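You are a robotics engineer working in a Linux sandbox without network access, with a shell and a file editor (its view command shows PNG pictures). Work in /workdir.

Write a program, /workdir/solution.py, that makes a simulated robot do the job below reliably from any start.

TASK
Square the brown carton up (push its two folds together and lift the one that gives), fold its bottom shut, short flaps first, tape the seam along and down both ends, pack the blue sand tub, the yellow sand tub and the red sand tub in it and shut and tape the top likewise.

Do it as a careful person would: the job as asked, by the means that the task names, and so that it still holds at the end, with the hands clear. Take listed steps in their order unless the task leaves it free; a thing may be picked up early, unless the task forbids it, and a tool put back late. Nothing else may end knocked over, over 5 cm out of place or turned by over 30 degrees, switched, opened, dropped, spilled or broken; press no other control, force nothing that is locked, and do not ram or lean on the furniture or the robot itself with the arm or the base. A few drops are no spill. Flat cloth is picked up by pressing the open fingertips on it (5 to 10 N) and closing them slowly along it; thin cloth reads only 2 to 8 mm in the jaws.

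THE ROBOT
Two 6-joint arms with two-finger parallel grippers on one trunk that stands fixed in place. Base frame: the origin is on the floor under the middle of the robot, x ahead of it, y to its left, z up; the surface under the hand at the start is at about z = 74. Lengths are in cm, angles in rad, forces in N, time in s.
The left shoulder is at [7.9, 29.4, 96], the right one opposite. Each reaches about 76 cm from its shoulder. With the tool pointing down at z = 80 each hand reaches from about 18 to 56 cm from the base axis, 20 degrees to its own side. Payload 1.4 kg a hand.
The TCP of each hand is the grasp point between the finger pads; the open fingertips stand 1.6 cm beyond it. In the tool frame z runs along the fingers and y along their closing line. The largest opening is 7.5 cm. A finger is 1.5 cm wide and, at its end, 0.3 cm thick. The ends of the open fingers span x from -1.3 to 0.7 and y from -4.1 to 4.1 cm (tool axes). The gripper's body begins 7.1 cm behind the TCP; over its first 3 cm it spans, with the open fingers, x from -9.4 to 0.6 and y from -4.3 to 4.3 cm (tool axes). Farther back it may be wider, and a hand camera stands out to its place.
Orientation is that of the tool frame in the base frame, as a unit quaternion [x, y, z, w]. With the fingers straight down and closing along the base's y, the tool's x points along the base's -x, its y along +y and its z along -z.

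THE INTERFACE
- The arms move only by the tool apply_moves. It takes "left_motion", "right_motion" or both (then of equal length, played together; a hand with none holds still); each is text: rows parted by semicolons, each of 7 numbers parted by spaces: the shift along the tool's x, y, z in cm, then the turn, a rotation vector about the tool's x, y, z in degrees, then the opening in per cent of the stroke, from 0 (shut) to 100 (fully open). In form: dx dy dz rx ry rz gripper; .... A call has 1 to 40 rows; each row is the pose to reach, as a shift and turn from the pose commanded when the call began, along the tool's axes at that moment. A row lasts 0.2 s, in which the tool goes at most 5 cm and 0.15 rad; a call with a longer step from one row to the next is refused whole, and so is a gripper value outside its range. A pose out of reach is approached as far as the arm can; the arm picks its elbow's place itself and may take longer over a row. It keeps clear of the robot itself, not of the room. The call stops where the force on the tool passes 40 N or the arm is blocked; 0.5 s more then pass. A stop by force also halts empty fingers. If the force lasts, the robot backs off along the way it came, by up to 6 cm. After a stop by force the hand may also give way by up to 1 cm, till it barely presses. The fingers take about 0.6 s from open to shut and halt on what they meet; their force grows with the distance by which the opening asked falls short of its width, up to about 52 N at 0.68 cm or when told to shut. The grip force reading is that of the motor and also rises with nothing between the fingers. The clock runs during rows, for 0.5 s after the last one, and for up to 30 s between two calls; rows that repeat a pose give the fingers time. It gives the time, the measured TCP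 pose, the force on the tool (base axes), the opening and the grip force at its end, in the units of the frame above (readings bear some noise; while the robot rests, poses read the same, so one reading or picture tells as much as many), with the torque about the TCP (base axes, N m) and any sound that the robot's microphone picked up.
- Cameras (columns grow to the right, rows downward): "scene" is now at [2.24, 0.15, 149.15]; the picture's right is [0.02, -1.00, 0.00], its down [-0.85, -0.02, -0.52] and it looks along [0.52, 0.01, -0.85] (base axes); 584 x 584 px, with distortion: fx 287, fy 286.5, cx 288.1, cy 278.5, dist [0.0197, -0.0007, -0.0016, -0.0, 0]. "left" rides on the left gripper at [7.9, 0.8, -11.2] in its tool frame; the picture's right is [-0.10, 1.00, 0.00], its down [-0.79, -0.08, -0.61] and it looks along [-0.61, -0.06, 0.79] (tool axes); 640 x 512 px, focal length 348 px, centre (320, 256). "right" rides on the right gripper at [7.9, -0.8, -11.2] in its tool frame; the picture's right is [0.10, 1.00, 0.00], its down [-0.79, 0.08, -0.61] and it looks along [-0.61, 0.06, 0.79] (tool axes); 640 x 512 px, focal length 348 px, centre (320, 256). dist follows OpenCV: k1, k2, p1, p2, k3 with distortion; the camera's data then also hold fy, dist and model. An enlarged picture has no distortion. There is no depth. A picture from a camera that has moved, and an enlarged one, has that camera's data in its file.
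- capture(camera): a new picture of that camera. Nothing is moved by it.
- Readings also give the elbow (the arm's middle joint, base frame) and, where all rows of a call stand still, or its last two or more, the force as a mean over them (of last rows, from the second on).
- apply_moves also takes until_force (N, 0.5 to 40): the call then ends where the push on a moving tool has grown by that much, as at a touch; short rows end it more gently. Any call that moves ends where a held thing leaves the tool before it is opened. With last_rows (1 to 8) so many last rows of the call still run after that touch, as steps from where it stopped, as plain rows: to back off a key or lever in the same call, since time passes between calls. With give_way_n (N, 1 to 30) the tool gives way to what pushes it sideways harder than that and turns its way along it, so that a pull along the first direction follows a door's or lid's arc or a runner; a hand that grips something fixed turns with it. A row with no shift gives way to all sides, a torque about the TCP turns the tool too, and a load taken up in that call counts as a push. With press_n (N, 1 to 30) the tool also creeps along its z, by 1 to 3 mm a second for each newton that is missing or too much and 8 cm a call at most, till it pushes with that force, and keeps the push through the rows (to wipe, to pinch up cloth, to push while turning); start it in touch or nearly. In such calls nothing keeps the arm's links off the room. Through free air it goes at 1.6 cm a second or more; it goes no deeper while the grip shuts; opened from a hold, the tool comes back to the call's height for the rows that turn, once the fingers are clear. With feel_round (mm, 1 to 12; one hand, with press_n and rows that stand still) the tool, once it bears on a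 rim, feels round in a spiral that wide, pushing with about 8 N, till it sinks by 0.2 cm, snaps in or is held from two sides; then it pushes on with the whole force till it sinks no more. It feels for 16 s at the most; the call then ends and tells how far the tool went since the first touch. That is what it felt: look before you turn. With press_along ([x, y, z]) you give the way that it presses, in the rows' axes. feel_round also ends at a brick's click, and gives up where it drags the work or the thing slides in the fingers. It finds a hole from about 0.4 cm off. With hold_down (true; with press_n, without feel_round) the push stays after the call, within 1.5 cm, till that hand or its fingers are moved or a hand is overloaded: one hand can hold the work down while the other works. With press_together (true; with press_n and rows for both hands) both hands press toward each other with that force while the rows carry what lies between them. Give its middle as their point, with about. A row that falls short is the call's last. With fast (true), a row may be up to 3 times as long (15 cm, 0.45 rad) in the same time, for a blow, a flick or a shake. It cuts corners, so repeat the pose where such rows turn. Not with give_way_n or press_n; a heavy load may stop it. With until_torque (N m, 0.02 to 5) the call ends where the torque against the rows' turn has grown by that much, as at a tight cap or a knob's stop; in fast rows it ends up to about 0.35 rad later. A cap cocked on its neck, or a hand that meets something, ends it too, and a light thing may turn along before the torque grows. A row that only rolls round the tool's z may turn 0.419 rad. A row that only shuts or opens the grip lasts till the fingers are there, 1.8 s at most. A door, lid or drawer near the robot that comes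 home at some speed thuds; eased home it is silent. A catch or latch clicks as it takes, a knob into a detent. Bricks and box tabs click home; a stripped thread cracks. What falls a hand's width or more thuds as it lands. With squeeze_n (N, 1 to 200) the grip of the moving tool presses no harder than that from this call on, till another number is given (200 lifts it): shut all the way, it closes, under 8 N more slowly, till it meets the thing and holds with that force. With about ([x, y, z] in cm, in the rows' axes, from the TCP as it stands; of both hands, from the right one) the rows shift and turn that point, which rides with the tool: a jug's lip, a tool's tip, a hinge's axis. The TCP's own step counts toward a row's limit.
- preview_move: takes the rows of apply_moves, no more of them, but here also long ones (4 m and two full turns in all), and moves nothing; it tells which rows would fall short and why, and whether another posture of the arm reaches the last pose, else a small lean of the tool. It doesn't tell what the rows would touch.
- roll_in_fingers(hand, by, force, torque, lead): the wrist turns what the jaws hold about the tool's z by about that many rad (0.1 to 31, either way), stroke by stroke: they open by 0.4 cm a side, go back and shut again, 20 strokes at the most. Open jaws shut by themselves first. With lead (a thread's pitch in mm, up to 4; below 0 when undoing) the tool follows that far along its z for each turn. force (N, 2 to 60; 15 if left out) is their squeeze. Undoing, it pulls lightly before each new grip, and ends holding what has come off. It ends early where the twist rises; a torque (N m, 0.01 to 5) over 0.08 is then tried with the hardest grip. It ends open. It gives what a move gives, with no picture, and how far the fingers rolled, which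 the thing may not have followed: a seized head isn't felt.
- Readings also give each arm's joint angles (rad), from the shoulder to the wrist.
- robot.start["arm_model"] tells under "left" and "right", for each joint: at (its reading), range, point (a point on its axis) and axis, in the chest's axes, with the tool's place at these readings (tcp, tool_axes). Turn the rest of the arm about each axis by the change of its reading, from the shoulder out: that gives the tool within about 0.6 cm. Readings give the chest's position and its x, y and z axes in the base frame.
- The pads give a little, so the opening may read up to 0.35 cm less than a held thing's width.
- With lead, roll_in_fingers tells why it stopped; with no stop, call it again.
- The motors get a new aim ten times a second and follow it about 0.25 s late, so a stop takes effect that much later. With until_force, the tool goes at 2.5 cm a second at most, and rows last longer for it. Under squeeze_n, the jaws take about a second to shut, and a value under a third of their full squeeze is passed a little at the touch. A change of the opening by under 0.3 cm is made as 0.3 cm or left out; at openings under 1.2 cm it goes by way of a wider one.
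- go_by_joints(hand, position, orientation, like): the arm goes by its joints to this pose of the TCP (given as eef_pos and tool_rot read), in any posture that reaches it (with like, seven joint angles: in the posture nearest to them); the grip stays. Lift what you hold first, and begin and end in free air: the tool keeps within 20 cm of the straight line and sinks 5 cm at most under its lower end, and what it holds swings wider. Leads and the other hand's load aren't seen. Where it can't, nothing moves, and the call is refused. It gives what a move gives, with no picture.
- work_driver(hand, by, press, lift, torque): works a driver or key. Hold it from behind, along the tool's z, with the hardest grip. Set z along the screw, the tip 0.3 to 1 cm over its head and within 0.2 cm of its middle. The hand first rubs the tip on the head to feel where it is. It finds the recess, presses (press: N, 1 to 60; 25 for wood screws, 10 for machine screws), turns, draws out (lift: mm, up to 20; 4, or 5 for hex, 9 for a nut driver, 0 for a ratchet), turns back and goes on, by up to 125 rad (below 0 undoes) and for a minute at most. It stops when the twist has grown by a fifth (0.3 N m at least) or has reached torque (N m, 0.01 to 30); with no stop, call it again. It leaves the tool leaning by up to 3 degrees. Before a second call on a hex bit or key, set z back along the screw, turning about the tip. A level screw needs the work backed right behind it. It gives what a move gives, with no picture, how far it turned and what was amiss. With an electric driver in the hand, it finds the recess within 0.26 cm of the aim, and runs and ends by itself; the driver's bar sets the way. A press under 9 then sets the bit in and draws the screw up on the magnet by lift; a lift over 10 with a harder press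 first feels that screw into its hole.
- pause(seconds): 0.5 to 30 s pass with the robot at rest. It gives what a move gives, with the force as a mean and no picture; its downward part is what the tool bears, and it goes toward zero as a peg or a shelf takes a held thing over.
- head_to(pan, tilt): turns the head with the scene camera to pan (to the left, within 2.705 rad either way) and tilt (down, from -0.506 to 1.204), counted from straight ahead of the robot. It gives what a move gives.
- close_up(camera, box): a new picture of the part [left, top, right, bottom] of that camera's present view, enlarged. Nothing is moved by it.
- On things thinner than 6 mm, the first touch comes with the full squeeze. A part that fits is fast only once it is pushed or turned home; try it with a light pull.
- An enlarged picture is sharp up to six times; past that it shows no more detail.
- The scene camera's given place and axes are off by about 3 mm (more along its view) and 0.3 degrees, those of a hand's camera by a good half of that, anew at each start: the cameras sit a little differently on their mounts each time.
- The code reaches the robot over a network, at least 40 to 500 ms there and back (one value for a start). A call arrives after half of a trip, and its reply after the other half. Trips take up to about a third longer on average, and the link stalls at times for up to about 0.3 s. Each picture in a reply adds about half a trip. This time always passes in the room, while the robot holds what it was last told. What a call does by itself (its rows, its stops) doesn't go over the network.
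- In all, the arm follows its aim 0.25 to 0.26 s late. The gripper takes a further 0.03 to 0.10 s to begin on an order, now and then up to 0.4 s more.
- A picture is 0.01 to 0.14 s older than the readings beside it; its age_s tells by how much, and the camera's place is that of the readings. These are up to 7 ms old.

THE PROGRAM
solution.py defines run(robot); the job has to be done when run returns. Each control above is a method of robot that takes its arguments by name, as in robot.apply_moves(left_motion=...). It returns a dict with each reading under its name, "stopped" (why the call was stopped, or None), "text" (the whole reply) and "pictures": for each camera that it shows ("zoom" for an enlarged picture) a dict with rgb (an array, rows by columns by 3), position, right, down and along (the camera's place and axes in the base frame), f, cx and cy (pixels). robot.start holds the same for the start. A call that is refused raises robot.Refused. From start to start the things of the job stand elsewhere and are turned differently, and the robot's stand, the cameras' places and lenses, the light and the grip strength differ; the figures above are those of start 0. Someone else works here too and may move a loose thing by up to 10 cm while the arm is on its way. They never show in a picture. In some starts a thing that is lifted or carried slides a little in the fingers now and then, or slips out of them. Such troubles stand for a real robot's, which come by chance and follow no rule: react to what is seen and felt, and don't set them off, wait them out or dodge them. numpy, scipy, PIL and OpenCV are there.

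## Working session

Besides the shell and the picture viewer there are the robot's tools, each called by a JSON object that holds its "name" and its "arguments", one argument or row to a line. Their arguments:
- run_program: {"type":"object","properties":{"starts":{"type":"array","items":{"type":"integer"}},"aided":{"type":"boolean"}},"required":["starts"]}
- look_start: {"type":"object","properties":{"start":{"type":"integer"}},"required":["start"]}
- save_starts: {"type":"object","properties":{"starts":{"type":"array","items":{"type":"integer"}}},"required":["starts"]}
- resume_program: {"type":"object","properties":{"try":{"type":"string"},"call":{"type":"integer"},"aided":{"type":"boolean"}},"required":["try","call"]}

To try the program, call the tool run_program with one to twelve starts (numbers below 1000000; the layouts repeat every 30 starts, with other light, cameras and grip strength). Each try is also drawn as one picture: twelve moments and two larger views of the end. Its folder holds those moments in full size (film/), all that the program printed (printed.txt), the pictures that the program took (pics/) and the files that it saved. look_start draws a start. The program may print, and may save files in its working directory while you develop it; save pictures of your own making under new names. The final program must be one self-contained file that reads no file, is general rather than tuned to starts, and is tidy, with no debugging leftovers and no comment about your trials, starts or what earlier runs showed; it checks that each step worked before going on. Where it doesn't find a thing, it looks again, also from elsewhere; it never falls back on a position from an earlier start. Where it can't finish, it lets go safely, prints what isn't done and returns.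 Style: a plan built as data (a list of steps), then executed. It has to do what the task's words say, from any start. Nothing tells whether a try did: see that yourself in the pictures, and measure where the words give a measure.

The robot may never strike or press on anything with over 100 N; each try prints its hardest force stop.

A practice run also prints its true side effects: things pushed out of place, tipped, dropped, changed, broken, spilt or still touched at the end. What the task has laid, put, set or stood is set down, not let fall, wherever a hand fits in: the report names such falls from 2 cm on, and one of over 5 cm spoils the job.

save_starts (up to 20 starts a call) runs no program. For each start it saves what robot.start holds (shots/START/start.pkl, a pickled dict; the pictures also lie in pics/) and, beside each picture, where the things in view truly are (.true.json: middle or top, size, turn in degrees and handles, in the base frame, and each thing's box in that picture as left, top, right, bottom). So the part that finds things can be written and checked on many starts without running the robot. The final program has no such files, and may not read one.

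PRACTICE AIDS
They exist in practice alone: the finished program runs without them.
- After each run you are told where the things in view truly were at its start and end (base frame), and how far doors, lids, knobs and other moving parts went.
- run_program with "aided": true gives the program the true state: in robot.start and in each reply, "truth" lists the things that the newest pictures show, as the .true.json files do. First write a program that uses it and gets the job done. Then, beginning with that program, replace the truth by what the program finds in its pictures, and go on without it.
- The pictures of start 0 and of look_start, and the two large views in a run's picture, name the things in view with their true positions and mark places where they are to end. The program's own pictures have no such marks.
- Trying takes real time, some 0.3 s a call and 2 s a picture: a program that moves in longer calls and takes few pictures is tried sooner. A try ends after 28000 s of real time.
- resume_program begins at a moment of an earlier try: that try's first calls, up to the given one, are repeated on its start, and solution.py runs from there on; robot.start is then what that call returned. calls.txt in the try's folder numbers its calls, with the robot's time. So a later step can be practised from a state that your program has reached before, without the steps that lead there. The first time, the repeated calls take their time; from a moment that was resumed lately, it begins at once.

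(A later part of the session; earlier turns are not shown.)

```bash
cd /workdir && cat src/e_tape.py src/f_plan.py
```

```text
# ---------------------------------------------------------------- the tape gun

Grasp = namedtuple('Grasp', 'place axes')
Grasp.__doc__ = "The TCP and the tool axes in the gun's own axes."


def handle_grasp(tilt, reverse=False):
    return Grasp(HANDLE, frame(vec(sin(tilt), 0, -cos(tilt)), -Y if reverse else Y))


# Only with the hand the other way round can the roller be brought to both ends of the carton.
TAPING = handle_grasp(15, reverse=True)
MOVING = [handle_grasp(tilt) for tilt in range(19, 60, 6)] + [handle_grasp(tilt, reverse=True) for tilt in (15, 25, 5)]


def at_handle(gun, grasp, above=0.0, back=0.0, grip=None):
    R = turn(Z, gun.yaw) @ grasp.axes
    return Way(gun.hub + turn(Z, gun.yaw) @ grasp.place + above * Z - back * R[:, 2], R, grip)


def hold_gun(job, grasp):
    job.grasp = grasp
    job.rig.right.take(GUN_WEIGHT, (GUN_MIDDLE - grasp.place) @ grasp.axes,
                       np.c_[(GUN_BALLS[:, :3] - grasp.place) @ grasp.axes, GUN_BALLS[:, 3]], partial(lay_gun, job, job.gun))


def take_gun(job, grasp):
    """Come over the gun's handle, centre the fingers on it by the hand's own camera, and lift it."""
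    rig, arm = job.rig, job.rig.right
    arm.point = TCP
    rig.travel(arm, at_handle(job.gun, grasp, 0, 7, 80))
    view = rig.look('right')
    beside = np.linspace(-4, 4, 41)
    top = job.gun.hub + np.array([[HANDLE + vec(f, l, 1.3) for l in beside] for f in range(-6, 3)]) @ turn(Z, job.gun.yaw).T
    red = view.sample(Colours(view, job.table).red.astype(np.float32), top) > 0.5
    middles = [beside[row].mean() for row in red if 7 < row.sum() < 20]
    log('   HAND gun', red.sum(1), f1(middles))  #DEV
    if len(middles) < 3 or abs(np.median(middles)) > 1.8:
        raise Trouble('the tape gun has been moved')
    gun = job.gun._replace(hub=job.gun.hub + np.median(middles) * toward(job.gun.yaw + 90))
    rig.move(right=[at_handle(gun, grasp, 0, 4), at_handle(gun, grasp)], step=2)
    rig.move(right=Way(grip=0), hold=2)
    if not 1.6 < arm.width < 2.9:
        raise Trouble("the right hand has missed the tape gun's handle")
    del rig.blocks['gun']
    hold_gun(job, grasp)
    rig.move(right=at_handle(gun, grasp, 4), step=1)


def lay_gun(job, gun):
    """The gun sags in the fingers, so its head lands first; it is let go only when the handle is down too."""
    rig, arm, grasp = job.rig, job.rig.right, job.grasp
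    arm.point = TCP
    rig.travel(arm, at_handle(gun, grasp, 5))
    rig.move(right=at_handle(gun, grasp, 0.5), step=1)
    arm.release()
    rig.follow(only=Z, right=[at_handle(gun, grasp)] * 2)
    rig.move(right=Way(arm.at() - 0.3 * Z, grip=80), hold=2)
    rig.move(right=at_handle(gun, grasp, 0, 7))
    job.gun = gun
    rig.blocks['gun'] = gun_block(gun)


def gun_lies_at(job, place):
    gun, place = see_gun(job), getattr(job, place)
    return norm(gun_block(gun).centre - gun_block(place).centre) < 2.8 and abs(gun.yaw - place.yaw) < 12


def move_gun(job, place):
    """Lay the gun elsewhere. The grasp leans as far as the reach demands; if none suits both places, it goes in two stages."""
    def ease(grasp):
        return arm.ease([at_handle(gun, grasp, *offset) for gun in (job.gun, goal) for offset in ((0, 0), (5, 0), (0, 7))])

    arm = job.rig.right
    for _ in range(2):
        if gun_lies_at(job, place):
            return
        arm.point = TCP
        for share in (1, 0.6, 0.4):
            goal = Gun(*(a + share * (b - a) for a, b in zip(job.gun, getattr(job, place))))
            grasp = max(MOVING, key=ease)
            if ease(grasp) > 0.1:
                break
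        log('   share', share, 'tilt %.0f' % math.degrees(math.asin(grasp.axes[0, 2])), ease(grasp))  #DEV
        take_gun(job, grasp)
        lay_gun(job, goal)
        park(job, 'right')


# ---------------------------------------------------------------- taping

TAIL = 5.0
FAR_TILT = -55
WALL_PUSH, TOP_PUSH = 3.8, 6.0


class Seam:
    """Places for the roller: so far along the seam from its right end, and so high over the shut flaps."""

    def __init__(self, job):
        self.rig, self.arm, self.grasp = job.rig, job.rig.right, job.grasp
        self.s, self.n = job.box.s, job.box.n
        self.corner = job.box.rim + BOARD * Z - END * self.s
        self.arm.point = (ROLLER - self.grasp.place) @ self.grasp.axes

    def way(self, along, up, tilt=0, ahead=0.0, down=0.0):
        head, left = sin(tilt) * self.s - cos(tilt) * Z, -sin(tilt) * Z - cos(tilt) * self.s
        R = np.column_stack([head, left, np.cross(head, left)]) @ self.grasp.axes
        return Way(self.corner + along * self.s + up * Z, R, 0, ahead * self.s - down * Z)

    def roller(self):
        offset = self.arm.at() - self.corner
        return offset @ self.s, offset[2]

    def go(self, *places, step=1.5):
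        DEV['quiet'] = 1  #DEV
        self.rig.move(right=[self.way(*place) for place in places], step=step)
        DEV['quiet'] = 0; log('t%.0f' % DEV['time'], f1(places[-1]), '-> s %.2f z %.2f n %.2f' % (*self.roller(), (self.arm.at() - self.corner) @ self.n), DEV.pop('heard', ''))  #DEV
        if abs((self.arm.at() - self.corner) @ self.n) > 2:
            raise Trouble('the roller has run off the seam')
        return self.roller()


def hold_flaps(job):
    """Press both long flaps shut with the left hand's two fingertips."""
    rig, box = job.rig, job.box
    spot = box.rim + 4.5 * box.s
    rig.left.point = TIP
    hovers = [Way(spot + 8 * Z, lean(box.yaw - 180, tilt), 100) for tilt in range(47, 66, 3)]
    rig.travel(rig.left, max(hovers, key=lambda way: rig.left.ease([way])))
    confirm_box(job)
    rig.move(left=Way(spot + 4.2 * Z), step=1.5)
    rig.move(left=[Way(spot + 3.4 * Z, None, 80, -4 * Z), Way(spot + 2.1 * Z, None, 54, -9 * Z)], step=1)
    rig.press(rig.left, spot + 0.4 * Z, 40, -12 * Z)
    angles()  #DEV
    if (rig.left.at() - spot)[2] > 1.8:
        raise Trouble('the long flaps do not go shut')
    job.expect(flaps=(90, 90, 90, 90))
    see_box(job)


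def see_roller(job):
    """The gun shifts in the fingers, so hold its head beyond the carton's end and measure how it sits."""
    seam = Seam(job)
    job.rig.travel(seam.arm, seam.way(-5.5, -2))
    job.rig.wait(0.5)
    p, R = seam.arm.fk(seam.arm.q)
    view = job.rig.zoom(seam.arm.at() + 5 * Z, 13)
    colours = Colours(view, job.table)
    carton = silhouette(view, carton_shape(job.stance, job.carton)) > 0
    evidence = evidence_of(colours.orange, carton | ~(colours.orange | colours.table & (colours.light < 0.2)))

    def grasp(values):
        return Grasp(TAPING.place + vec(values[1], 0, values[2]), turn(Y, values[0]) @ TAPING.axes)

    def shape(values):
        place, axes = grasp(values)
        return head_shape(p - R @ axes.T @ place, R @ axes.T)

    values, misfit = fit_outline(view, evidence, shape, [vec(sag, 0, 0) for sag in range(-20, 21, 4)], (2, 0.4, 0.4),
                                 lambda v: 0.01 * (v[1] ** 2 + v[2] ** 2))
    log('   ROLLER', f1(values), 'misfit %.2f' % misfit); dev_overlay('roller', view, evidence, shape(values))  #DEV
    if misfit > 0.35 or abs(values[0]) > 18:
        raise Trouble('the tape gun has slipped in the fingers')
    hold_gun(job, grasp(values))


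def start_strip(seam):
    """Stick the tape to the right end wall, and roll it up over the edge and onto the flaps. Returns where that wall is."""
    seam.go((-4, -TAIL), (-3, -TAIL))
    seam.rig.heard()
    wall = seam.go((-ROLLER_RADIUS - 0.6, -TAIL, 0, 2.5))[0]
    wall = seam.go((wall, -TAIL, 0, WALL_PUSH))[0]
    seam.go((wall, -2, 0, WALL_PUSH), step=1)
    if 'rip' not in seam.rig.heard():
        raise Trouble('the tape does not stick to the end wall')
    for height in np.arange(-1.5, 3, 0.4):
        along, up = seam.go((wall, height, 0, WALL_PUSH))
        if along > wall + ROLLER_RADIUS:
            break
    along, up = seam.go((max(along, wall + 3), height + 0.8, 0, 0, TOP_PUSH))
    if along < wall + 2:
        raise Trouble('the roller has not come over the edge')
    seam.go((wall + 8.5, up, 0, 0.5, TOP_PUSH), step=1)
    return wall


def anchor(job):
    """Move the left hand out of the gun's way, and hold the carton down by its far side."""
    rig, arm, box = job.rig, job.rig.left, job.box
    rig.move(left=[Way(force=NO_PUSH), Way(arm.goal() + 3 * Z + 2 * box.s, None, 0)])
    spot = box.rim + 6.5 * box.s + 6.2 * box.n
    rig.travel(arm, Way(spot + 3.5 * Z, lean(box.yaw - 221, 68, -35), 0))
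    rig.move(left=Way(spot), step=1.5)
    rig.move(left=Way(arm.at(), force=-8 * Z))
    rig.press(arm, arm.goal(), 0, -12 * Z)
    angles()  #DEV


def end_strip(job, seam, first_wall):
    """Roll the tape on over the left edge and down the left end wall, and tip the gun till its blade cuts."""
    rig = job.rig
    begin, top = seam.roller()
    edge = first_wall + ROLLER_RADIUS + 2 * END
    for t in (1 / 3, 2 / 3, 1):
        top = seam.go((begin + t * (edge - 3 - begin), top, t * FAR_TILT, 0.3, TOP_PUSH), step=1)[1]
    rig.zoom(job.box.rim, 20); angles(); gun_truth(job, seam)  #DEV
    for ahead in np.arange(edge - 2.5, edge + 4, 0.5):
        along, up = seam.go((ahead, top, FAR_TILT, 0, 4.5))
        if up < top - 1.3:
            break
    wall = seam.go((along, top - 2.4, FAR_TILT, -2, 1.5))[0]
    wall = seam.go((wall, top - 2.4, FAR_TILT, -WALL_PUSH, 1))[0]
    low = top - ROLLER_RADIUS - TAIL + 0.3
    seam.go((wall, low, FAR_TILT, -WALL_PUSH), step=1)
    rig.zoom(job.box.rim, 20); angles(); gun_truth(job, seam)  #DEV
    rig.heard()
    for tilt in (-46, -41, -38, -35):
        seam.go((wall, low, tilt, -WALL_PUSH))
        if 'snap' in rig.heard():
            break
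    seam.go((wall, low, tilt - 5), (wall + 1.5, low, tilt - 5))
    rig.move(left=[Way(force=NO_PUSH), Way(rig.left.goal() + 2 * Z), Way(rig.left.goal() + 3 * Z + 3 * seam.n)])
    park(job, 'left')
    seam.go((wall + 3, low + 1, tilt - 5), (wall + 3, top + 2, tilt - 5))


def tape(job):
    """Shut the long flaps and lay one strip from the right end wall along the seam to the left end wall."""
    see_box(job)
    see_gun(job)
    take_gun(job, TAPING)
    hold_flaps(job)
    see_roller(job)
    seam = Seam(job)
    gun_truth(job, seam)  #DEV
    wall = start_strip(seam)
    anchor(job)
    end_strip(job, seam, wall)
    lay_gun(job, job.gun_rest)
    park(job)


def tape_cover(job):
    """The shares of the seam and of the top of the left end wall that are redder than the board beside them."""
    box = job.box
    view = job.rig.zoom(box.rim, 16)
    colour = log_colour(view)
    redness = colour[..., 0] - colour[..., 2]
    seam = [box.rim + BOARD * Z + along * box.s for along in np.linspace(-10.3, 10.3, 30)]
    tail = [box.rim + END * box.s - down * Z for down in np.linspace(0.6, 5.4, 25)]
    shares = []
    for line in (seam, tail):
        near, left, right, far = view.sample(redness, np.array([line + aside * box.n for aside in (-5.5, -0.5, 0.5, 5.5)]))
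        excess = np.minimum(left, right) - (near + far) / 2
        log('   COVER', np.round(100 * np.percentile(excess, (0, 25, 50, 100))))  #DEV
        shares.append((excess > 0.08).mean())
    return shares


def is_taped(job):
    see_box(job)
    seam, tail = tape_cover(job)
    job.expect(flaps=(90, 90, 90, 90))
    if seam < 0.5:
        see_box(job, scan=(NEAR, FAR))
    return seam > 0.9 and tail > 0.5


# ---------------------------------------------------------------- the plan

Step = namedtuple('Step', 'name action check details back', defaults=(None, (), 0))
Step.__doc__ = 'Action and check take the job and the details; a step that fails is tried again from so many steps back.'
ATTEMPTS = 4


def closing(end):
    return [
        Step('spread the long %s flaps' % end, spread, is_spread),
        Step('fold the short %s flaps' % end, fold_short_flaps, short_flaps_are_folded, back=1),
        Step('fold the near %s flap' % end, fold_long_flap, long_flap_is_folded, (NEAR,)),
        Step('fold the far %s flap' % end, fold_long_flap, long_flap_is_folded, (FAR,)),
        Step('lay the gun ready for the %s' % end, move_gun, gun_lies_at, ('gun_rest',)),
        Step('turn the carton for taping its %s' % end, swivel, is_turned, ('taping',)),
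        Step('tape the %s' % end, tape, is_taped, back=2),
    ]


PLAN = [
    Step('find the things', survey),
    *[Step('calibrate the %s arm' % hand, calibrate, None, (hand,)) for hand in HANDS],
    Step('slide the flat carton into reach', slide_flat, flat_is_in_place),
    Step('square the carton', square, is_square, back=1),
    Step('stand the carton bottom up', stand, is_standing, (BOTTOM_UP,)),
    *closing('bottom'),
    Step('turn the carton back', swivel, is_turned, ('bench',)),
    Step('lay the carton down', lay_down, is_laid_down, back=1),
    Step('stand the carton upright', stand, is_standing, (UPRIGHT,)),
    closing('top')[0],
    *[Step('pack the %s tub' % colour, pack, is_packed, (colour,)) for colour in COLOURS],
    *closing('top')[1:],
    Step('put the gun back', move_gun, gun_lies_at, ('gun_home',)),
]


def back_off(job, arm):
    """Stop pushing, let go of any flap and draw the hand out of the work."""
    def go(*ways):
        job.rig.move(**{arm.name: list(ways)}, step=1.3)

    def clearance():
        return min(block.gap(arm.balls(arm.q)).min() for block in job.rig.blocks.values())

    if arm.width < 1.2:
        arm.release()
    away = Z if arm.put_back else unit(0.8 * Z - arm.aim[1][:, 2])
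    if 0.05 < arm.width < 0.7:
        away = -arm.aim[1][:, 2]
        go(Way(arm.at(), None, 40, NO_PUSH), Way(), Way(), Way())
    elif arm.last_push.any():
        go(Way(arm.at(), force=NO_PUSH), Way(arm.at() - 0.35 * arm.last_push))
    elif not arm.put_back and arm.grip < 1 < arm.width:
        go(Way(grip=100), Way(), Way(), Way())
    for _ in range(8):
        if clearance() > (0.5 if arm.put_back else 2):
            break
        go(Way(arm.goal() + 2.5 * away))


def recover(job):
    """Draw both hands back, set down what they hold and park them, as far as each of these can be done."""
    if job.box:
        job.expect(flaps=(*np.minimum(job.flaps[:LEFT], 50), *job.flaps[LEFT:]))
    arms = job.rig.arms.values()
    moves = [partial(back_off, job, arm) for arm in arms]
    moves += [move for arm in arms for move in (lambda arm=arm: arm.put_back and arm.put_back(), partial(park, job, arm.name))]
    for move in moves:
        try:
            move()
        except Trouble as trouble:
            print('While recovering:', trouble)
            log('   RECOVER', trouble)  #DEV


def attempt(job, step):
    """Do a step and check it. A step that was cut short may have had its effect all the same."""
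    done = True
    try:
        step.action(job, *step.details)
    except Trouble as trouble:
        print('Trouble with "%s": %s.' % (step.name, trouble))
        dev_trouble(trouble)  #DEV
        recover(job)
        done = False
    try:
        return step.check(job, *step.details) if step.check else done
    except Trouble as trouble:
        print('Cannot check "%s": %s.' % (step.name, trouble))
        dev_trouble(trouble)  #DEV
        return False


def run(robot):
    job = Job(robot)
    failures = [0] * len(PLAN)
    k = 0
    k = resume(job)  #DEV
    while k < len(PLAN):
        log('==', k, PLAN[k].name)  #DEV
        if attempt(job, PLAN[k]):
            if mark(job, k): return  #DEV
            k += 1
            continue
        failures[k] += 1
        log('FAILED', k, PLAN[k].name)  #DEV
        if DEV_ONCE and sum(failures) >= DEV_ONCE: return  #DEV
        if failures[k] == ATTEMPTS:
            recover(job)
            print('Not done: %s.' % '; '.join(step.name for step in PLAN[k:]))
            return
        k -= PLAN[k].back
    print('The carton is packed and taped.')
```

```bash
cd /workdir && cat src/b_things.py src/c_work.py src/e_pack.py
```

```text
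# ---------------------------------------------------------------- the things

HALF_LENGTH, HALF_WIDTH, HALF_HEIGHT, FLAP, BOARD = 11.0, 7.5, 5.05, 7.5, 0.35
END, SIDE = HALF_LENGTH + BOARD, HALF_WIDTH + BOARD

COLOURS = ('blue', 'yellow', 'red')
TUB_RADIUS, TUB_HEIGHT, TRAY_FLOOR = 2.6, 4.2, 0.4


class Box(namedtuple('Box', 'centre yaw')):
    """The squared carton. s runs along its seam to the left, n across it away from the robot."""

    @property
    def s(self):
        return toward(self.yaw)

    @property
    def n(self):
        return toward(self.yaw - 90)

    @property
    def rim(self):
        return self.centre + HALF_HEIGHT * Z

    def block(self, above, near=SIDE, far=SIDE):
        """The room that it takes, with flaps that stand so high above its rim."""
        top = self.rim[2] + above
        return Block(level(self.centre + (far - near) / 2 * self.n, (top + TABLE) / 2), self.yaw,
                     vec(END, (near + far) / 2, (top - TABLE) / 2))


Gun = namedtuple('Gun', 'hub yaw')
Gun.__doc__ = "The tape gun lying on its side: the middle of its roll, and the heading from its handle to its head."

# Places on the gun, from the middle of its roll: toward its head, to its left, and up.
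HANDLE = vec(-10.5, -2.6, -0.3)
ROLLER = vec(10.3, -6.0, 0)
GUN_MIDDLE = vec(-1, -1, 0)
GUN_WEIGHT = 4.5
GUN_HEIGHT = TABLE + 2.9
ROLLER_RADIUS = 1.2
GUN_BALLS = np.array([[3.9 * cos(a), 3.9 * sin(a), z, 1.8] for a in range(0, 360, 36) for z in (-1.4, 1.4)] + [[0, 0, 0, 3.4]]
                     + [[f, -2.6, 0, 1.7] for f in (-8, -11, -14, -17.5)] + [[*ROLLER, 2.7], [6.5, -4, 0, 2.8]])


def gun_block(gun):
    return Block(level(gun.hub + turn(Z, gun.yaw) @ vec(-3.8, -0.95, 0), GUN_HEIGHT), gun.yaw, vec(15.4, 6.4, 2.9))


# ---------------------------------------------------------------- finding the things

PARKING = dict(left=Way(vec(22, 42, 97), lean(35, 20)), right=Way(vec(20, -50, 97), lean(-45, 10)))
HEAD_POSES = ((-0.35, 0.95), (-0.65, 0.85), (0.0, 0.85))
BOARDS_BEHIND = 41


class Job:
    """What is known of the things, and the places chosen for the work."""

    def __init__(self, robot):
        self.rig = Rig(robot)
        self.table = self.edge = self.right_end = None
        self.stance, self.carton, self.box = FLAT, np.zeros(8), None
        self.gun = self.gun_home = self.gun_rest = self.grasp = None
        self.flat = self.bench = self.taping = None

    @property
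    def flaps(self):
        return self.carton[4:]

    def expect(self, stance=None, box=None, flaps=None):
        """Note how the carton now stands, so that it is looked for there and the arms keep clear of it."""
        self.stance = stance or self.stance
        if box:
            self.carton[:4] = *box.centre[:2], box.yaw, SKEWS[self.stance]
        if flaps is not None:
            self.flaps[:] = flaps
        x, y, yaw, skew = self.carton[:4]
        self.box = Box(vec(x, y, TABLE) if self.stance == FLAT else carton_axes(self.stance, x, y, yaw, skew)[0], yaw)
        corners = np.vstack(carton_shape(self.stance, self.carton)) @ turn(Z, yaw)
        low, high = corners.min(0), corners.max(0)
        self.rig.blocks['carton'] = Block(turn(Z, yaw) @ (low + high) / 2, yaw, (high - low) / 2)


def park(job, *hands):
    """Take the hands out of the scene camera's view of the work."""
    for hand in hands or HANDS:
        arm = job.rig.arms[hand]
        arm.point = TIP
        if norm(arm.goal() - PARKING[hand].p) > 1:
            job.rig.travel(arm, PARKING[hand])


def glance(job, point=None, radius=None):
    """A picture of the scene or of a part of it, its colours, and the pixels that the arms hide."""
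    view = job.rig.look() if point is None else job.rig.zoom(point, radius)
    hidden = silhouette(view, [], [arm.balls(arm.q) + (0, 0, 0, 0.8) for arm in job.rig.arms.values()]) > 0
    return view, Colours(view, job.table), hidden


def search(job, find):
    """Find a thing; where that fails, look again with the head turned elsewhere."""
    try:
        for pose in HEAD_POSES:
            job.rig.face(*pose)
            try:
                return find()
            except Trouble as trouble:
                log('   SEARCH', pose, trouble)  #DEV
                failure = trouble
        raise failure
    finally:
        job.rig.face(*HEAD_POSES[0])


def table_patch(job, view, mask, z, least):
    """The places of the largest patch of a colour on the table."""
    image, places = plan_view(view, mask, z, (job.edge + 0.5, job.edge + BOARDS_BEHIND), (job.right_end + 6, 40))
    return places[largest_patch(ndimage.binary_fill_holes(image > 0.5), least)]


def see_table(job):
    job.table = table_colour(job.rig.look())
    view, colours, hidden = glance(job)
    image, places = plan_view(view, colours.table & ~hidden, TABLE, (22, 75), (-100, 40), 0.5)
    top = ndimage.binary_opening(image > 0.5, iterations=2)
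    if top.mean() < 0.1:
        raise Trouble('the table is not found')
    job.edge = np.percentile(places[top.argmax(0), 0, 0][top.any(0) & (places[0, :, 1] > -60)], 30) + 1.2
    job.right_end = places[top & (places[..., 0] > job.edge + 15)][:, 1].min()
    job.rig.blocks['table'] = Block(vec(job.edge + 50, 0, TABLE - 10), 0, vec(50, 120, 10))
    job.rig.blocks['boards'] = Block(vec(job.edge + BOARDS_BEHIND + 17, 0, TABLE), 0, vec(20, 120, 60))


def see_tray(job):
    view, colours, hidden = glance(job)
    middle, size, yaw = cv2.minAreaRect(table_patch(job, view, colours.dark & ~hidden, TABLE + 0.8, 3)[:, :2].astype(np.float32))
    if not 15 < min(size) <= max(size) < 24:
        raise Trouble('the tray is not found')
    job.rig.blocks['tray'] = Block(level(middle, TABLE), yaw, vec(size[0] / 2 - 0.3, size[1] / 2 - 0.3, 1.2))
    dev_seen('order tray', middle)  #DEV


def tub_block(lid):
    return Block(lid - TUB_HEIGHT / 2 * Z, 0, vec(2.4, 2.4, TUB_HEIGHT / 2))


def on_tray(job, place, margin=0.0):
    tray = job.rig.blocks['tray']
    return bool((np.abs((place - tray.centre) @ turn(Z, tray.yaw)) < tray.half - margin)[:2].all())


def find_lid(view, mask, z, x_range, y_range):
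    """The middle of the patch that is most like a tub's lid, or None."""
    image, places = plan_view(view, mask, z - 0.4, x_range, y_range)
    radius = np.hypot(*np.mgrid[-16:17, -16:17]) / 4
    disc, ring = radius < 2.4, (radius > 3.2) & (radius < 4)
    likeness = cv2.filter2D(image, -1, disc / disc.sum() - ring / ring.sum(), borderType=cv2.BORDER_CONSTANT)
    best = places[np.unravel_index(likeness.argmax(), likeness.shape)]
    if likeness.max() > 0.6:
        return level(places[(image > 0.5) & (np.linalg.norm(places - best, axis=2) < 3.6)].mean(0), z)


def gun_outline(job, view):
    """The pixels that the tape gun covers where it was last seen lying."""
    if 'gun' not in job.rig.blocks:
        return np.zeros(view.rgb.shape[:2], bool)
    return silhouette(view, [], [np.c_[job.gun.hub + GUN_BALLS[:, :3] @ turn(Z, job.gun.yaw).T, GUN_BALLS[:, 3] + 0.5]]) > 0


def see_tub(job, colour):
    """The middle of the top of a tub's lid."""
    def find():
        view, colours, _ = glance(job)
        mask = getattr(colours, colour) & ~gun_outline(job, view)
        for z in (TABLE + TUB_HEIGHT + TRAY_FLOOR, TABLE + TUB_HEIGHT):
            lid = find_lid(view, mask, z, (job.edge - 3, job.edge + BOARDS_BEHIND - 3), (job.right_end + 15, 45))
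            if lid is None:
                raise Trouble('the %s tub is not found' % colour)
            if on_tray(job, lid):
                break
        return lid

    lid = search(job, find)
    job.rig.blocks[colour] = tub_block(lid)
    dev_seen(colour + ' sand tub', lid)  #DEV
    return lid


def table_top(job, view):
    """The pixels of the table between its edge and the boards behind."""
    return silhouette(view, [[(x, y, TABLE) for x in (job.edge + 0.5, job.edge + BOARDS_BEHIND) for y in np.linspace(job.right_end + 10, 40, 20)]]) > 0


def fit_gun(job, view, colours, hidden, guesses):
    mask = colours.orange | colours.red
    near = (silhouette(view, [cylinder(guesses[0].hub, 22, 4)]) > 0) & (colours.red | ~mask | table_top(job, view))
    evidence = evidence_of(mask, hidden | ~near | colours.brown & ~mask)
    (x, y, yaw), misfit = fit_outline(view, evidence, lambda v: gun_shape(level(v, GUN_HEIGHT), turn(Z, v[2])),
                                      [vec(*gun.hub[:2], gun.yaw) for gun in guesses], (0.7, 0.7, 5))
    log('   GUN %.1f %.1f yaw %.1f misfit %.2f' % (x, y, yaw, misfit))  #DEV
    dev_overlay('gun', view, evidence, gun_shape(vec(x, y, GUN_HEIGHT), turn(Z, yaw)))  #DEV
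    if misfit > 0.45:
        raise Trouble('the tape gun is not found')
    return Gun(vec(x, y, GUN_HEIGHT), wrap(yaw))


def see_gun(job):
    def look(*where):
        view, colours, hidden = glance(job, *where)
        return view, colours, hidden | (silhouette(view, carton_shape(job.stance, job.carton) if job.box else []) > 0)

    def find():
        view, colours, hidden = look()
        hub = level(table_patch(job, view, (colours.orange | colours.red) & ~hidden, TABLE + 4, 12).mean(0), GUN_HEIGHT)
        return fit_gun(job, *look(hub - 5 * X, 24), [Gun(hub, yaw) for yaw in range(-180, 180, 15)])

    job.gun = search(job, find)
    job.rig.blocks['gun'] = gun_block(job.gun)
    dev_seen('red tape gun', job.rig.blocks['gun'].centre, job.gun.yaw)  #DEV
    return job.gun


def carton_evidence(job, view, colours, hidden):
    """Tape, the table's wooden edge and the pictures on the boards are brown too, so they count for little."""
    evidence = evidence_of(colours.brown, hidden | gun_outline(job, view) | colours.red | colours.yellow | colours.blue)
    evidence[(evidence > 0) & (colours.orange | ~table_top(job, view))] = 0.02
    return evidence


def fit_carton(job, view, evidence, stance, guesses):
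    return fit_outline(view, evidence, partial(carton_shape, stance), guesses, (1, 1, 4, 4, 10, 10, 10, 10),
                       lambda v: ((v[3] - SKEWS[stance]) / 200) ** 2 + 1e-4 * np.abs(v[4:] - job.flaps).sum())


def carton_guesses(job, view, evidence, stance):
    spot = np.argwhere(largest_patch(evidence > 0.5, 3)).mean(0)[::-1]
    guesses = [np.r_[job.carton[:3], SKEWS[stance], job.flaps]] if job.box else []
    for yaw in range(45, 180, 15):
        guess = np.r_[0, 0, yaw, SKEWS[stance], job.flaps]
        offset = np.vstack(carton_shape(stance, guess)).mean(0)
        guess[:2] = (view.on_level(spot, offset[2]) - offset)[:2]
        guesses.append(guess)
    return guesses


def see_box(job, stances=(), scan=()):
    """Find the carton in one of these stances, and measure the flaps named in scan."""
    def find():
        view, colours, hidden = glance(job)
        brown = carton_evidence(job, view, colours, hidden) > 0.5
        view, colours, hidden = glance(job, table_patch(job, view, brown, TABLE + 6 * (job.stance != FLAT), 6).mean(0), 26)
        evidence = carton_evidence(job, view, colours, hidden)
        fits = {stance: fit_carton(job, view, evidence, stance, carton_guesses(job, view, evidence, stance))
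                for stance in stances or [job.stance]}
        stance = min(fits, key=lambda stance: fits[stance][1])
        values = np.r_[fits[stance][0][:4], job.flaps]
        if scan:
            values[4:] = flap_angles(view, colours.light, evidence, stance, values, scan)
        dev_carton(view, evidence, stance, values, fits.values())  #DEV
        if fits[stance][1] > 0.22:
            raise Trouble('the carton is not found')
        return stance, values

    job.stance, job.carton = search(job, find)
    job.expect()
    return job.box


def confirm_box(job):
    """With the hands about to touch it, make sure that the carton is still where it was seen."""
    view, colours, hidden = glance(job, job.rig.blocks['carton'].centre, 26)
    evidence = carton_evidence(job, view, colours, hidden)
    values, misfit = fit_carton(job, view, evidence, job.stance, [job.carton])
    gain = outline_misfit(view, evidence, carton_shape(job.stance, np.r_[job.carton[:4], values[4:]])) - misfit
    log('   CONFIRM', f1(values[:4] - job.carton[:4]), 'misfit %.2f gain %.2f' % (misfit, gain))  #DEV
    if gain > 0.06 and (norm(values[:2] - job.carton[:2]) > 1.3 or abs(values[2] - job.carton[2]) > 7):
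        raise Trouble('the carton has been moved')


def free_spot(job, x, y, yaw, length, width):
    """The place nearest to (x, y), to the right of the tray, where an outline of these half sizes is clear of it."""
    outline = [(a, b, 0) for a in np.linspace(-length, length, 13) for b in np.linspace(-width, width, 13)] @ turn(Z, yaw).T
    while job.rig.blocks['tray'].gap(np.c_[outline + (x, y, TABLE), np.zeros(len(outline))]).min() < 1.2:
        y -= 0.25
    return vec(x, y, TABLE)


def survey(job):
    """Find everything, and choose the places to work at."""
    job.rig.blocks['things'] = Block(vec(75, 0, TABLE), 0, vec(47, 120, 8))
    park(job)
    search(job, partial(see_table, job))
    search(job, partial(see_tray, job))
    job.gun_home = see_gun(job)
    for colour in COLOURS:
        see_tub(job, colour)
    flat = see_box(job)
    del job.rig.blocks['things']
    home = job.gun_home.hub
    y = max(-20.5, home[1] + 27.5)
    x = max(52, job.edge + 17)
    beside_gun = home[1] + np.interp(home[0] - x, (4, 9), (40.5, 35.5))
    job.flat = Box(free_spot(job, x, max(-19, beside_gun, min(flat.centre[1], -14)), 90, 11.4, 12.6), 90)
    x = max(46, job.edge + 10.5)
    yaw = 97 + 1.3 * (x - 46)
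    job.bench = Box(free_spot(job, max(x, 51.1 + y / 4), y, yaw, END, SIDE + 1.5), yaw)
    job.taping = Box(free_spot(job, max(48, job.edge + 11), y, TAPING_YAW, END, SIDE), TAPING_YAW)
    hub = vec(max(53, job.edge + 14), job.taping.centre[1] - 24, GUN_HEIGHT)
    job.gun_rest = Gun(hub, heading(hub - job.rig.right.points[0]) + 70)
    log('SPOTS', job.edge, job.right_end, f1(job.flat.centre), f1(job.bench.centre), f1(job.taping.centre))  #DEV


# Poses (x, y, z, azimuth, tilt, roll) in which the scene camera sees a hand's landmarks against the table.
SHOWING = dict(left=[(39, -24, 97, -20, 70, 85), (40, -25, 100, -95, 75, 0), (37, -19, 100, -90, 50, -85), (38, -21, 99, -80, 60, -100),
                     (52, -23, 91, -70, 75, -75), (54, -23, 90, -60, 75, -100), (49, -8, 99, -20, 70, -60), (51, -19, 87, 10, 70, -40)],
               right=[(48, -12, 91, 95, 60, 0), (43, -11, 96, 75, 75, -5), (44, -11, 90, 30, 70, -75), (44, -11, 97, 75, 75, 75),
                      (55, -14, 89, 85, 70, 105), (52, -21, 89, 75, 20, 65), (38, -13, 99, 15, 15, -15), (37, -31, 95, -45, 60, 55)])
TOUCHING = dict(left=((58, -70), (47, 0)), right=((47, 0), (20, 0)))


def on_flat(job, flat, hand):
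    """A place on top of the flat carton, well inside the table's edge, for this hand's fingertips."""
    along, height = dict(left=(7, 0.87), right=(-14, 1.25))[hand]
    place = flat.centre + along * flat.s + height * Z
    return place + np.clip(job.edge + 5 - place[0], -4, 4) * flat.n


def calibrate(job, hand):
    """The readings are off by centimetres, so show the hand to the scene camera and touch the flat carton with it."""
    rig, arm = job.rig, job.rig.arms[hand]
    shots, touches = [], []
    arm.point, arm.dq, arm.dp = TCP, np.zeros(6), np.zeros(3)
    arm.reckon_aim()
    for x, y, z, *angles in SHOWING[hand]:
        rig.travel(arm, Way(vec(x, y, z), lean(*angles), 100))
        rig.wait(0.5)
        p, R = arm.fk(arm.q)
        view, colours, _ = glance(job, p + R @ vec(2, 0, -5), 15)
        shots.append((view, colours.light, arm.q))
    fit_arm(arm, shots, touches)
    arm.reckon_aim()
    park(job, hand)
    place = on_flat(job, see_box(job), hand)
    for tilt, roll in TOUCHING[hand]:
        rig.travel(arm, Way(place + 4 * Z, lean(heading(place - arm.points[0]), tilt, roll), 0))
        confirm_box(job)
        rig.feel(arm, place + Z)
        touches.append((arm.q, place[2] - YIELD))
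        rig.move(**{hand: [Way(arm.at(), force=NO_PUSH), Way(level(arm.at(), place[2] + 4))]})
    pickle.dump(([(v.__dict__, l, q) for v, l, q in shots], touches, arm.camera), open('cal_%s.pkl' % hand, 'wb'))  #DEV
    if fit_arm(arm, shots, touches) < 6:
        raise Trouble('the %s hand is not seen well enough' % hand)
    arm.reckon_aim()
    park(job, hand)


# ---------------------------------------------------------------- packing

PAD = vec(-0.5, 0, 0.4)
BELOW_LID = 1.0
UNFIT, EASY = -1.3, 0.5

# The hand is nearly as long as the carton's opening, so it leans for the two outer places.
Slot = namedtuple('Slot', 'along across azimuth tilt')
SLOTS = dict(blue=Slot(0.1, 0.4, 0, 0), yellow=Slot(6.7, -1, 0, 38), red=Slot(-6.7, -1.2, -165, 38))


def at_tub(lid, R, above=0.0, grip=None):
    return Way(lid + (above - BELOW_LID) * Z, R, grip)


def in_the_way(job, colour):
    return {name: block for name, block in job.rig.blocks.items() if name not in (colour, 'tray', 'table')}


def tub_grasp(job, arm, colour, lid, tilt):
    """The merit of the best tool axes with this tilt for a tub whose lid is at this place, and those axes.

    Below 0 the fingers brush another tub or the arm is near a limit; UNFIT cannot be done at all.
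    """
    blocks = in_the_way(job, colour)
    bearing = heading(lid - arm.points[0])

    def merit(R):
        q, margin = arm.solve(at_tub(lid, R).p - R @ PAD, R)
        if margin < 0.05:
            return UNFIT
        margin = min(margin, arm.ik(at_tub(lid, R, 6).p - R @ PAD, R, q)[1])
        balls = arm.balls(q, 100)
        gaps = [(block.gap(balls).min(), name in COLOURS) for name, block in blocks.items()]
        return max(UNFIT, min(3, (margin - 0.15) * 8, *(gap - 0.3 if soft or gap > 0.3 else UNFIT for gap, soft in gaps)))

    options = [lean(bearing + off, tilt) for off in sorted(range(-90, 91, 15), key=abs)]
    return max(((merit(R), R) for R in options), key=lambda option: option[0])


def take_tub(job, arm, colour, lid, R):
    """Come over a tub, centre the fingers on it by the hand's own camera, and lift it."""
    rig = job.rig
    arm.point = PAD
    rig.travel(arm, at_tub(lid, R, 6, 100))
    view = rig.look(arm.name)
    seen = find_lid(view, getattr(Colours(view, job.table), colour), lid[2], *(lid[:2, None] + (-7, 7)))
    log('   HAND', colour, None if seen is None else f1(seen - lid))  #DEV
    if seen is None or norm(seen - lid) > 2:
        raise Trouble('the %s tub has been moved' % colour)
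    rig.move(**{arm.name: [at_tub(seen, R, 3.5), at_tub(seen, R)]}, step=1.5)
    rig.move(**{arm.name: Way(grip=0)}, hold=2)
    if not 4 < arm.width < 5.8:
        raise Trouble('the %s hand has missed the %s tub' % (arm.name, colour))
    del rig.blocks[colour]
    arm.take(1.0, PAD, np.array([[*(PAD - (TUB_HEIGHT / 2 - BELOW_LID) * R[2]), 3.1]]), partial(set_tub_down, job, arm, colour, seen, R))
    rig.move(**{arm.name: at_tub(seen, R, 6)}, step=1.5)


def set_tub_down(job, arm, colour, lid, R):
    rig = job.rig
    rig.travel(arm, at_tub(lid, R, 5))
    rig.move(**{arm.name: at_tub(lid, R, -0.3)}, step=1)
    arm.release()
    rig.move(**{arm.name: Way(grip=100)}, hold=2)
    rig.move(**{arm.name: at_tub(lid, R, 6)})
    rig.blocks[colour] = tub_block(lid)


def passing_places(job, colour, tilt):
    """Free places for a tub that the right hand may reach with this tilt: the best few on either side of the carton."""
    places = []
    for x, y in product(np.arange(job.edge + 3.5, 52, 2), range(-46, 11, 2)):
        ball = np.array([[x, y, TABLE, TUB_RADIUS]])
        inside = on_tray(job, ball[0, :3], 4.5)
        room = min(block.gap(ball).min() for block in in_the_way(job, colour).values())
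        far = norm((ball[0, :3] - job.rig.right.points[0])[:2])
        if (inside or job.rig.blocks['tray'].gap(ball)[0] > 1.2) and room > 2 and far < 49 + 0.35 * tilt:
            places.append((0.2 * math.hypot(x - 38, y) - 0.5 * min(room, 7), vec(x, y, TABLE + TUB_HEIGHT + TRAY_FLOOR * inside)))
    places = [place for _, place in sorted(places, key=lambda p: p[0])]
    return [p for p in places if p[1] > job.box.centre[1]][:10] + [p for p in places if p[1] < job.box.centre[1]][:10]


def best_pass(job, colour, takes, onward_tilt):
    """The merit of the best way to put a tub where the right hand can take it with this tilt, and that way."""
    best, choice = UNFIT, None
    enough = min(1.5, max(merit for _, _, merit, _ in takes))
    for place in passing_places(job, colour, onward_tilt):
        if best >= enough:
            break
        onward = tub_grasp(job, job.rig.right, colour, place, onward_tilt)[0]
        for arm, tilt, merit, take in takes:
            if min(onward, merit) > best:
                other, put = tub_grasp(job, arm, colour, place, tilt)
                if other > best:
                    best, choice = min(onward, merit, other), (arm, take, place, put)
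    return best, choice


def fetch_tub(job, colour):
    """Get a tub into the right hand, with the tilt for its slot. Where that is not easy, it is first put elsewhere."""
    right, tilt = job.rig.right, SLOTS[colour].tilt
    for passes in range(3):
        lid = see_tub(job, colour)
        direct, R = tub_grasp(job, right, colour, lid, tilt)
        log('   direct', colour, direct)  #DEV
        merit = UNFIT
        if direct < EASY - passes:
            takes = [(arm, t, *tub_grasp(job, arm, colour, lid, t)) for arm in job.rig.arms.values() for t in (20, 35, 5, 50)]
            merit, choice = best_pass(job, colour, takes, tilt)
            if max(merit, direct) == UNFIT:
                merit, choice = best_pass(job, colour, takes, 35)
        if max(merit, direct) == UNFIT:
            break
        if direct >= merit:
            return take_tub(job, right, colour, lid, R)
        arm, take, place, put = choice
        log('   pass', colour, arm.name, f1(lid), f1(place), merit)  #DEV
        take_tub(job, arm, colour, lid, take)
        set_tub_down(job, arm, colour, place, put)
        park(job, arm.name)
    raise Trouble('the right hand cannot take the %s tub' % colour)


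def pack(job, colour):
    """Set a tub down in the carton."""
    rig, arm, slot = job.rig, job.rig.right, SLOTS[colour]
    box = see_box(job)
    for other in COLOURS[COLOURS.index(colour) + 1:]:
        see_tub(job, other)
    fetch_tub(job, colour)

    def inside(height, shift=0.0, forward=0):
        place = level(box.centre + (slot.along + shift) * box.s + slot.across * box.n, TABLE + 2 * BOARD + TUB_HEIGHT)
        return at_tub(place, turn(box.s, -forward) @ lean(box.yaw + slot.azimuth, slot.tilt), height)

    aside = 0 if slot.tilt else 1
    way = [inside(20, -2.3 * aside - 0.4 * slot.along, 15), inside(14, -2.3 * aside, 8), inside(6.3, -2.3 * aside),
           inside(5.3, 0.4 * aside), inside(2.5, 0.4 * aside)]
    rig.travel(arm, way[0])
    confirm_box(job)
    rig.move(right=way[1:], step=1.5)
    rig.move(right=inside(-0.3), step=0.8)
    carton_fit()  #DEV
    arm.release()
    rig.move(right=Way(grip=88), hold=2)
    rig.move(right=way[::-1], step=2)
    park(job, 'right')
    log('   TUB', TRUTH.get(colour + ' sand tub', {}).get('centre'), TRUTH.get(colour + ' sand tub', {}).get('tilt'))  #DEV


def is_packed(job, colour):
    """A tub is in the carton if it is seen there, or if it is hidden by the near wall and nowhere else."""
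    box = see_box(job)
    view, colours, _ = glance(job, box.rim, 16)
    opening = silhouette(view, [cuboid(box.rim + FLAP * Z, (HALF_LENGTH, HALF_WIDTH, 0), turn(Z, box.yaw).T)]) > 0
    area = (getattr(colours, colour) & opening).sum() / view.scale(box.rim) ** 2
    log('   PACKED', colour, '%.1f' % area)  #DEV
    if area > 1.5:
        return True
    try:
        offset = see_tub(job, colour) - box.centre
    except Trouble:
        return True
    if abs(offset @ box.s) < END and abs(offset @ box.n) < SIDE:
        del job.rig.blocks[colour]
    return colour not in job.rig.blocks
```

```bash
cd /workdir && cat src/dev.py src/z_dev.py dev/mk.sh dev/cat.sh dev/lg.sh; cat tmp/x.py; cat tmp/o.py
```

```text
# ---------------------------------------------------------------- DEV
import pickle, os, sys, traceback
LOG = open('log.txt', 'a', buffering=1) if __name__ != 'lib' else sys.stdout
TRUTH = {}
DEV = dict(quiet=0, time=0, margin=9)


def log(*a):
    print(*a, file=LOG)


def dev_start(start):
    if 'arm_model' not in start:
        start = dict(start, arm_model=ARM0)
        start.setdefault('chest position', [0, 0, 96])
    if not all(h in start.get('pictures', {}) for h in HANDS):
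        d = dict(rgb=0, position=[0, 0, 0], right=X, down=Y, along=Z, f=1, cx=0, cy=0)
        start = dict(start, pictures=dict(left=d, right=d))
    return start


def dev_read(rig, r):
    DEV['time'] = r.get('time', DEV['time']); DEV['rig'] = rig
    for x in r.get('truth') or []:
        TRUTH[x['name']] = x
    DEV['heard'] = ''.join(l[7:] for l in r.get('text', '').split('\n') if l.startswith('heard:'))
    if r.get('truth'): DEV['fresh'] = {x['name']: x for x in r['truth']}


def dev_row(arm, q, margin):
    if margin < DEV['margin']:
        DEV['margin'] = margin; DEV['margin_q'] = (arm.name[0], np.round(q, 2).tolist(), f1(arm.fk(q)[0]))


def dev_closest(arm, p, fit):
    a = math.degrees(norm(fit.fun[3:]) / 5)
    if a > DEV.get('bent', (0,))[0]: DEV['bent'] = (round(a, 1), arm.name[0], f1(p), np.round(fit.x, 2).tolist())


def f1(v):
    return '(' + ' '.join('%.1f' % x for x in v) + ')'


def dev_moved(rig, part, r):
    extra = [l for l in r['text'].split('\n') if l and not l.startswith(('time', 'stops so far', 'stopped in', 'left_', 'right_', 'chest', 'head', 'left joints', 'right joints', 'truth'))]
    if not DEV['quiet'] or r['stopped'] or any(not e.startswith('heard') for e in extra):
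        log('t%.0f' % r['time'], *['%s %s e%s%s w%.1f' % (a.name[0], f1(a.goal()), f1(a.at() - a.goal()), ' F' + f1(a.force) + 'lag' + f1(a.command[0] - a.chain(a.q)[0]) if a.force.any() else '', a.width) for a in part], r['stopped'] or '', *extra)


def dev_follow(rig, ways, row, extras):
    if not DEV.get('dry'):
        log('   F', *['%s miss %s extra %s' % (h[0], f1(w.p - rig.arms[h].at()), f1(extras[h])) for h, w in zip(ways, row)])


def angles():
    if not TRUTH: return
    ab = lambda n: ''.join(w[0].upper() if w == 'back' else w[0] for w in n.split()[2:])
    c = TRUTH.get('brown carton', {})
    log('   ANG', ' '.join('%s=%.0f' % (ab(n), t['now']) for n, t in sorted(TRUTH.items()) if 'now' in t), c.get('centre'), c.get('yaw'), c.get('tilt'))


def dev_trouble(e):
    log('TROUBLE', e, [(f.name, f.lineno) for f in traceback.extract_tb(e.__traceback__)][1:])
    log('   BENT', *DEV.pop('bent', ()))
    if DEV.get('dry'): raise RuntimeError(e)
    DEV['quiet'] = 0
    try: DEV['rig'].zoom(vec(48, -22, 84), 32); angles()
    except Exception: pass


def mark(job, name):
    rig = job.rig
    log('MARK', name, DEV['time'])
    if DEV.get('bent', (0,))[0] > 1: log('   BENT', *DEV['bent'])
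    DEV['bent'] = (0,)
    st = dict(job={k: v for k, v in job.__dict__.items() if k != 'rig'}, blocks=rig.blocks,
              arms={h: {k: getattr(a, k) for k in 'camera dq dp point command aim grip force q adrift'.split()} for h, a in rig.arms.items()})
    def plain(x):
        if isinstance(x, dict): return {k: plain(v) for k, v in x.items()}
        if isinstance(x, View): return None
        if isinstance(x, tuple) and hasattr(x, '_fields'): return ('NT', type(x).__name__, [plain(v) for v in x])
        if isinstance(x, list): return [plain(v) for v in x]
        return x
    with open('state_%s.pkl' % name, 'wb') as f:
        pickle.dump((DEV['time'], pickle.dumps(plain(st))), f)
    return name == STOP


def resume(job):
    if 'RESUME' not in globals():
        return 0
    def rich(x):
        if isinstance(x, dict): return {k: rich(v) for k, v in x.items()}
        if isinstance(x, tuple) and len(x) == 3 and isinstance(x[0], str) and x[0] == 'NT': return globals()[x[1]](*[rich(v) for v in x[2]])
        if isinstance(x, list): return [rich(v) for v in x]
        return x
    st = rich(pickle.loads(RESUME))
    job.__dict__.update(st['job']); job.rig.blocks = st['blocks']
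    for h, d in st['arms'].items():
        job.rig.arms[h].__dict__.update(d)
    job.rig.face(*HEAD_POSES[0])
    return int(RESUME_AT) + 1


ARM0 = {'left': {'at': [0.32498, 0.30177, 0.0, 1.58598, 1.25926, 1.56957, 0.32655], 'range': [[-2.58309, 3.01942], [-1.53589, 2.05949], [0.0, 0.0], [0.03491, 3.05433], [-1.53589, 1.53589], [0.03491, 3.10669], [-2.05949, 2.05949]], 'point': [[6.0, 30.0, -4.09], [7.89, 29.36, 0.0], [7.89, 29.36, 0.0], [15.33, 26.85, 25.21], [39.16, 18.82, 23.27], [42.87, 17.58, 15.85], [39.11, 18.84, 12.34]], 'axis': [[0.0, 0.0, -1.0], [0.3194, 0.9476, 0.0], [0.0, 0.0, 0.0], [0.3194, 0.9476, 0.0], [0.3194, 0.9476, 0.0], [0.9476, -0.3193, -0.0055], [0.0055, -0.0006, 1.0]], 'slides': [False, False, False, False, False, False, False], 'tcp': [34.63, 18.84, -0.74], 'tool_axes': [[-1.0, -0.0014, 0.0055], [-0.0014, 1.0, 0.0006], [-0.0055, 0.0006, -1.0]]}, 'right': {'at': [0.59376, 0.36722, 0.0, 1.49767, 1.27531, 1.56678, 0.59446], 'range': [[-2.58309, 3.01942], [-1.53589, 2.05949], [0.0, 0.0], [0.03491, 3.05433], [-1.53589, 1.53589], [0.03491, 3.10669], [-2.05949, 2.05949]], 'point': [[6.0, -30.0, -4.09], [7.66, -28.88, 0.0], [7.66, -28.88, 0.0], [15.51, -23.58, 24.64], [36.39, -9.48, 23.28], [39.67, -7.27, 15.89], [36.39, -9.47, 12.35]], 'axis': [[0.0, 0.0, 1.0], [-0.5595, 0.8288, 0.0], [0.0, 0.0, 0.0], [-0.5595, 0.8288, 0.0], [-0.5595, 0.8288, 0.0], [-0.8288, -0.5595, -0.0015], [-0.001, 0.0042, -1.0]], 'slides': [False, False, False, False, False, False, False], 'tcp': [31.98, -9.41, -0.74], 'tool_axes': [[-1.0, 0.0007, 0.001], [0.0007, 1.0, 0.0042], [-0.001, 0.0042, -1.0]]}}


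STOP, DEV_ONCE = None, 0
#!/bin/bash
# usage: [R=018:mark] [N=lines] dev/mk.sh extra files...   (dev build + dry run)
cd /workdir; cat src/a_base.py src/dev.py src/b_things.py src/c_*.py src/d_carton.py src/e_*.py src/f_plan.py src/t_truth.py src/z_dev.py "$@" > solution.py 2>/dev/null
if [ -n "$R" ]; then python3 - "$R" <<'P'
import sys,glob,pickle
t,m=sys.argv[1].split(':')
d=sorted(glob.glob('runs/%s*'%t))[0]
tm,st=pickle.load(open('%s/state_%s.pkl'%(d,m),'rb'))
calls=[l.split() for l in open(d+'/calls.txt') if l.split() and l.split()[0].isdigit()]
c=[int(l[0]) for l in calls if float(l[1])<=tm+0.051][-1]
open('solution.py','a').write('\nRESUME = %r\nRESUME_AT = %r\n'%(st,m))
print('resume try',d[5:],'call',c)
P
fi
python3 -m py_compile solution.py
./py dev/dry.py 2>&1 | cut -c1-400 | tail -${N:-2}
#!/bin/bash
cd /workdir; cat src/a_base.py src/dev.py src/b_things.py src/c_*.py src/d_carton.py src/e_*.py src/f_plan.py src/t_truth.py src/z_dev.py "$@" > solution.py 2>/dev/null; python3 -m py_compile solution.py
#!/bin/bash
# compact log of a run: dev/lg.sh 069[_start5] [from-step] [to-step]
cd /workdir; f=$(ls -d runs/$1*|head -1)/log.txt
awk -v a=${2:-0} -v b=${3:-99} '/^==/{n=$2} n>=a&&n<=b' $f | grep -v '^   F \|^MARK\|(22.0 42.0 97.0)\|(20.0 -50.0 97.0)' | sed 's/\([ =]\)-0\.0\b/\10/g; s/\([ (]\)-\?0\.0\([ )]\)/\10\2/g' | awk '/^   BOX/{b=$0; if(last=="B"){skip=1;next}} /^   ANG/{if(skip){skip=0;next}} /^==/{print;last="B";next} {last="";print}' | cut -c1-${W:-220}

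def run(robot):
    job = Job(robot); rig = job.rig
    rig.blocks['things'] = Block(vec(75, 0, TABLE), 0, vec(47, 120, 8))
    park(job); del rig.blocks['things']
    arm = rig.left
    DEV['quiet'] = 1
    def state(tag, r, cmd, qc):
        p, R = arm.chain(arm.q)[:2]
        log('  ', tag, 'lag %.1f' % norm(cmd[0] - p), 'ang %.2f' % norm(rotvec(R.T @ cmd[1])), np.round(qc - arm.q, 2), 'F', r['left_ft_force'], (r['stopped'] or '')[:22])
    def raw(rows, **kw):
        plan = rig.divided({arm: rig.commands(arm, rows, 99)})[arm]
        p0, R0 = arm.command
        txt = ';'.join(' '.join('%.3f' % v for v in (*(R0.T @ (p - p0)), *np.degrees(rotvec(R0.T @ R)), 0)) for row, (p, R) in plan)
        q0, t0 = arm.q, DEV['time']
        r = rig.read(robot.apply_moves(left_motion=txt, **kw))
        row, arm.command = plan[-1]; arm.force = row.force; arm.aim = (row.p - row.R @ arm.point, row.R)
        qc = arm.ik(*arm.command, arm.q, true=False)[0]
        r = dict(r, n=len(plan), dt=DEV['time'] - t0)
        return r, arm.command, qc
    def again(place, R):
        for a in rig.arms.values(): a.settle()
        rig.move(left=Way(arm.at() + 3 * Z, R, 0, NO_PUSH)); rig.renew_command(arm)
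        rig.move(left=[Way(place + 2 * Z, R), Way(place, R)], step=1)
    for x, y, tilt, roll in ((40, 0, 45, -85), (44, -24, 55, -80), (44, -24, 42, 0)):
        R = lean(heading(vec(x, y, 0) - arm.points[0]), tilt, roll)
        rig.travel(arm, Way(vec(x, y, 86), R, 0)); rig.move(left=Way(vec(x, y, 79)))
        place = vec(x, y, rig.feel(arm, vec(x, y, 78.5)))
        rig.move(left=Way(place, force=NO_PUSH))
        log('POSE', x, y, tilt, f1(place), np.round(arm.q, 2))
        G = 16 if y == 0 else 13
        for kw in (dict(press_n=G), dict(press_n=G, hold_down=True), dict(press_n=G - 3, hold_down=True)):
            rig.move(left=Way(place, force=-7 * Z))
            r, cmd, qc = raw([Way(place, R, 0, -G * Z)], press_along=(-Z @ arm.command[1]).tolist(), **kw)
            state('%s n%d dt%.1f' % (kw, r['n'], r['dt']), r, cmd, qc)
            log('      ', f1(arm.at() - place), [l for l in r['text'].split('\n') if not l.startswith(('left', 'right_', 'chest', 'head', 'truth', 'time'))])
            if r['stopped']: again(place, R); continue
            r = rig.read(robot.pause(seconds=5)); state('    pause', r, cmd, qc)
            rig.move(left=[Way(place, force=NO_PUSH), Way(place + 6 * Z)]); log('       after', f1(arm.at() - arm.goal()), np.round(rotvec(arm.fk(arm.q)[1] @ R.T), 2)); rig.renew_command(arm); rig.move(left=Way(place))
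        rig.move(left=Way(place + 10 * Z))
STOP, DEV_ONCE = None, 3
```

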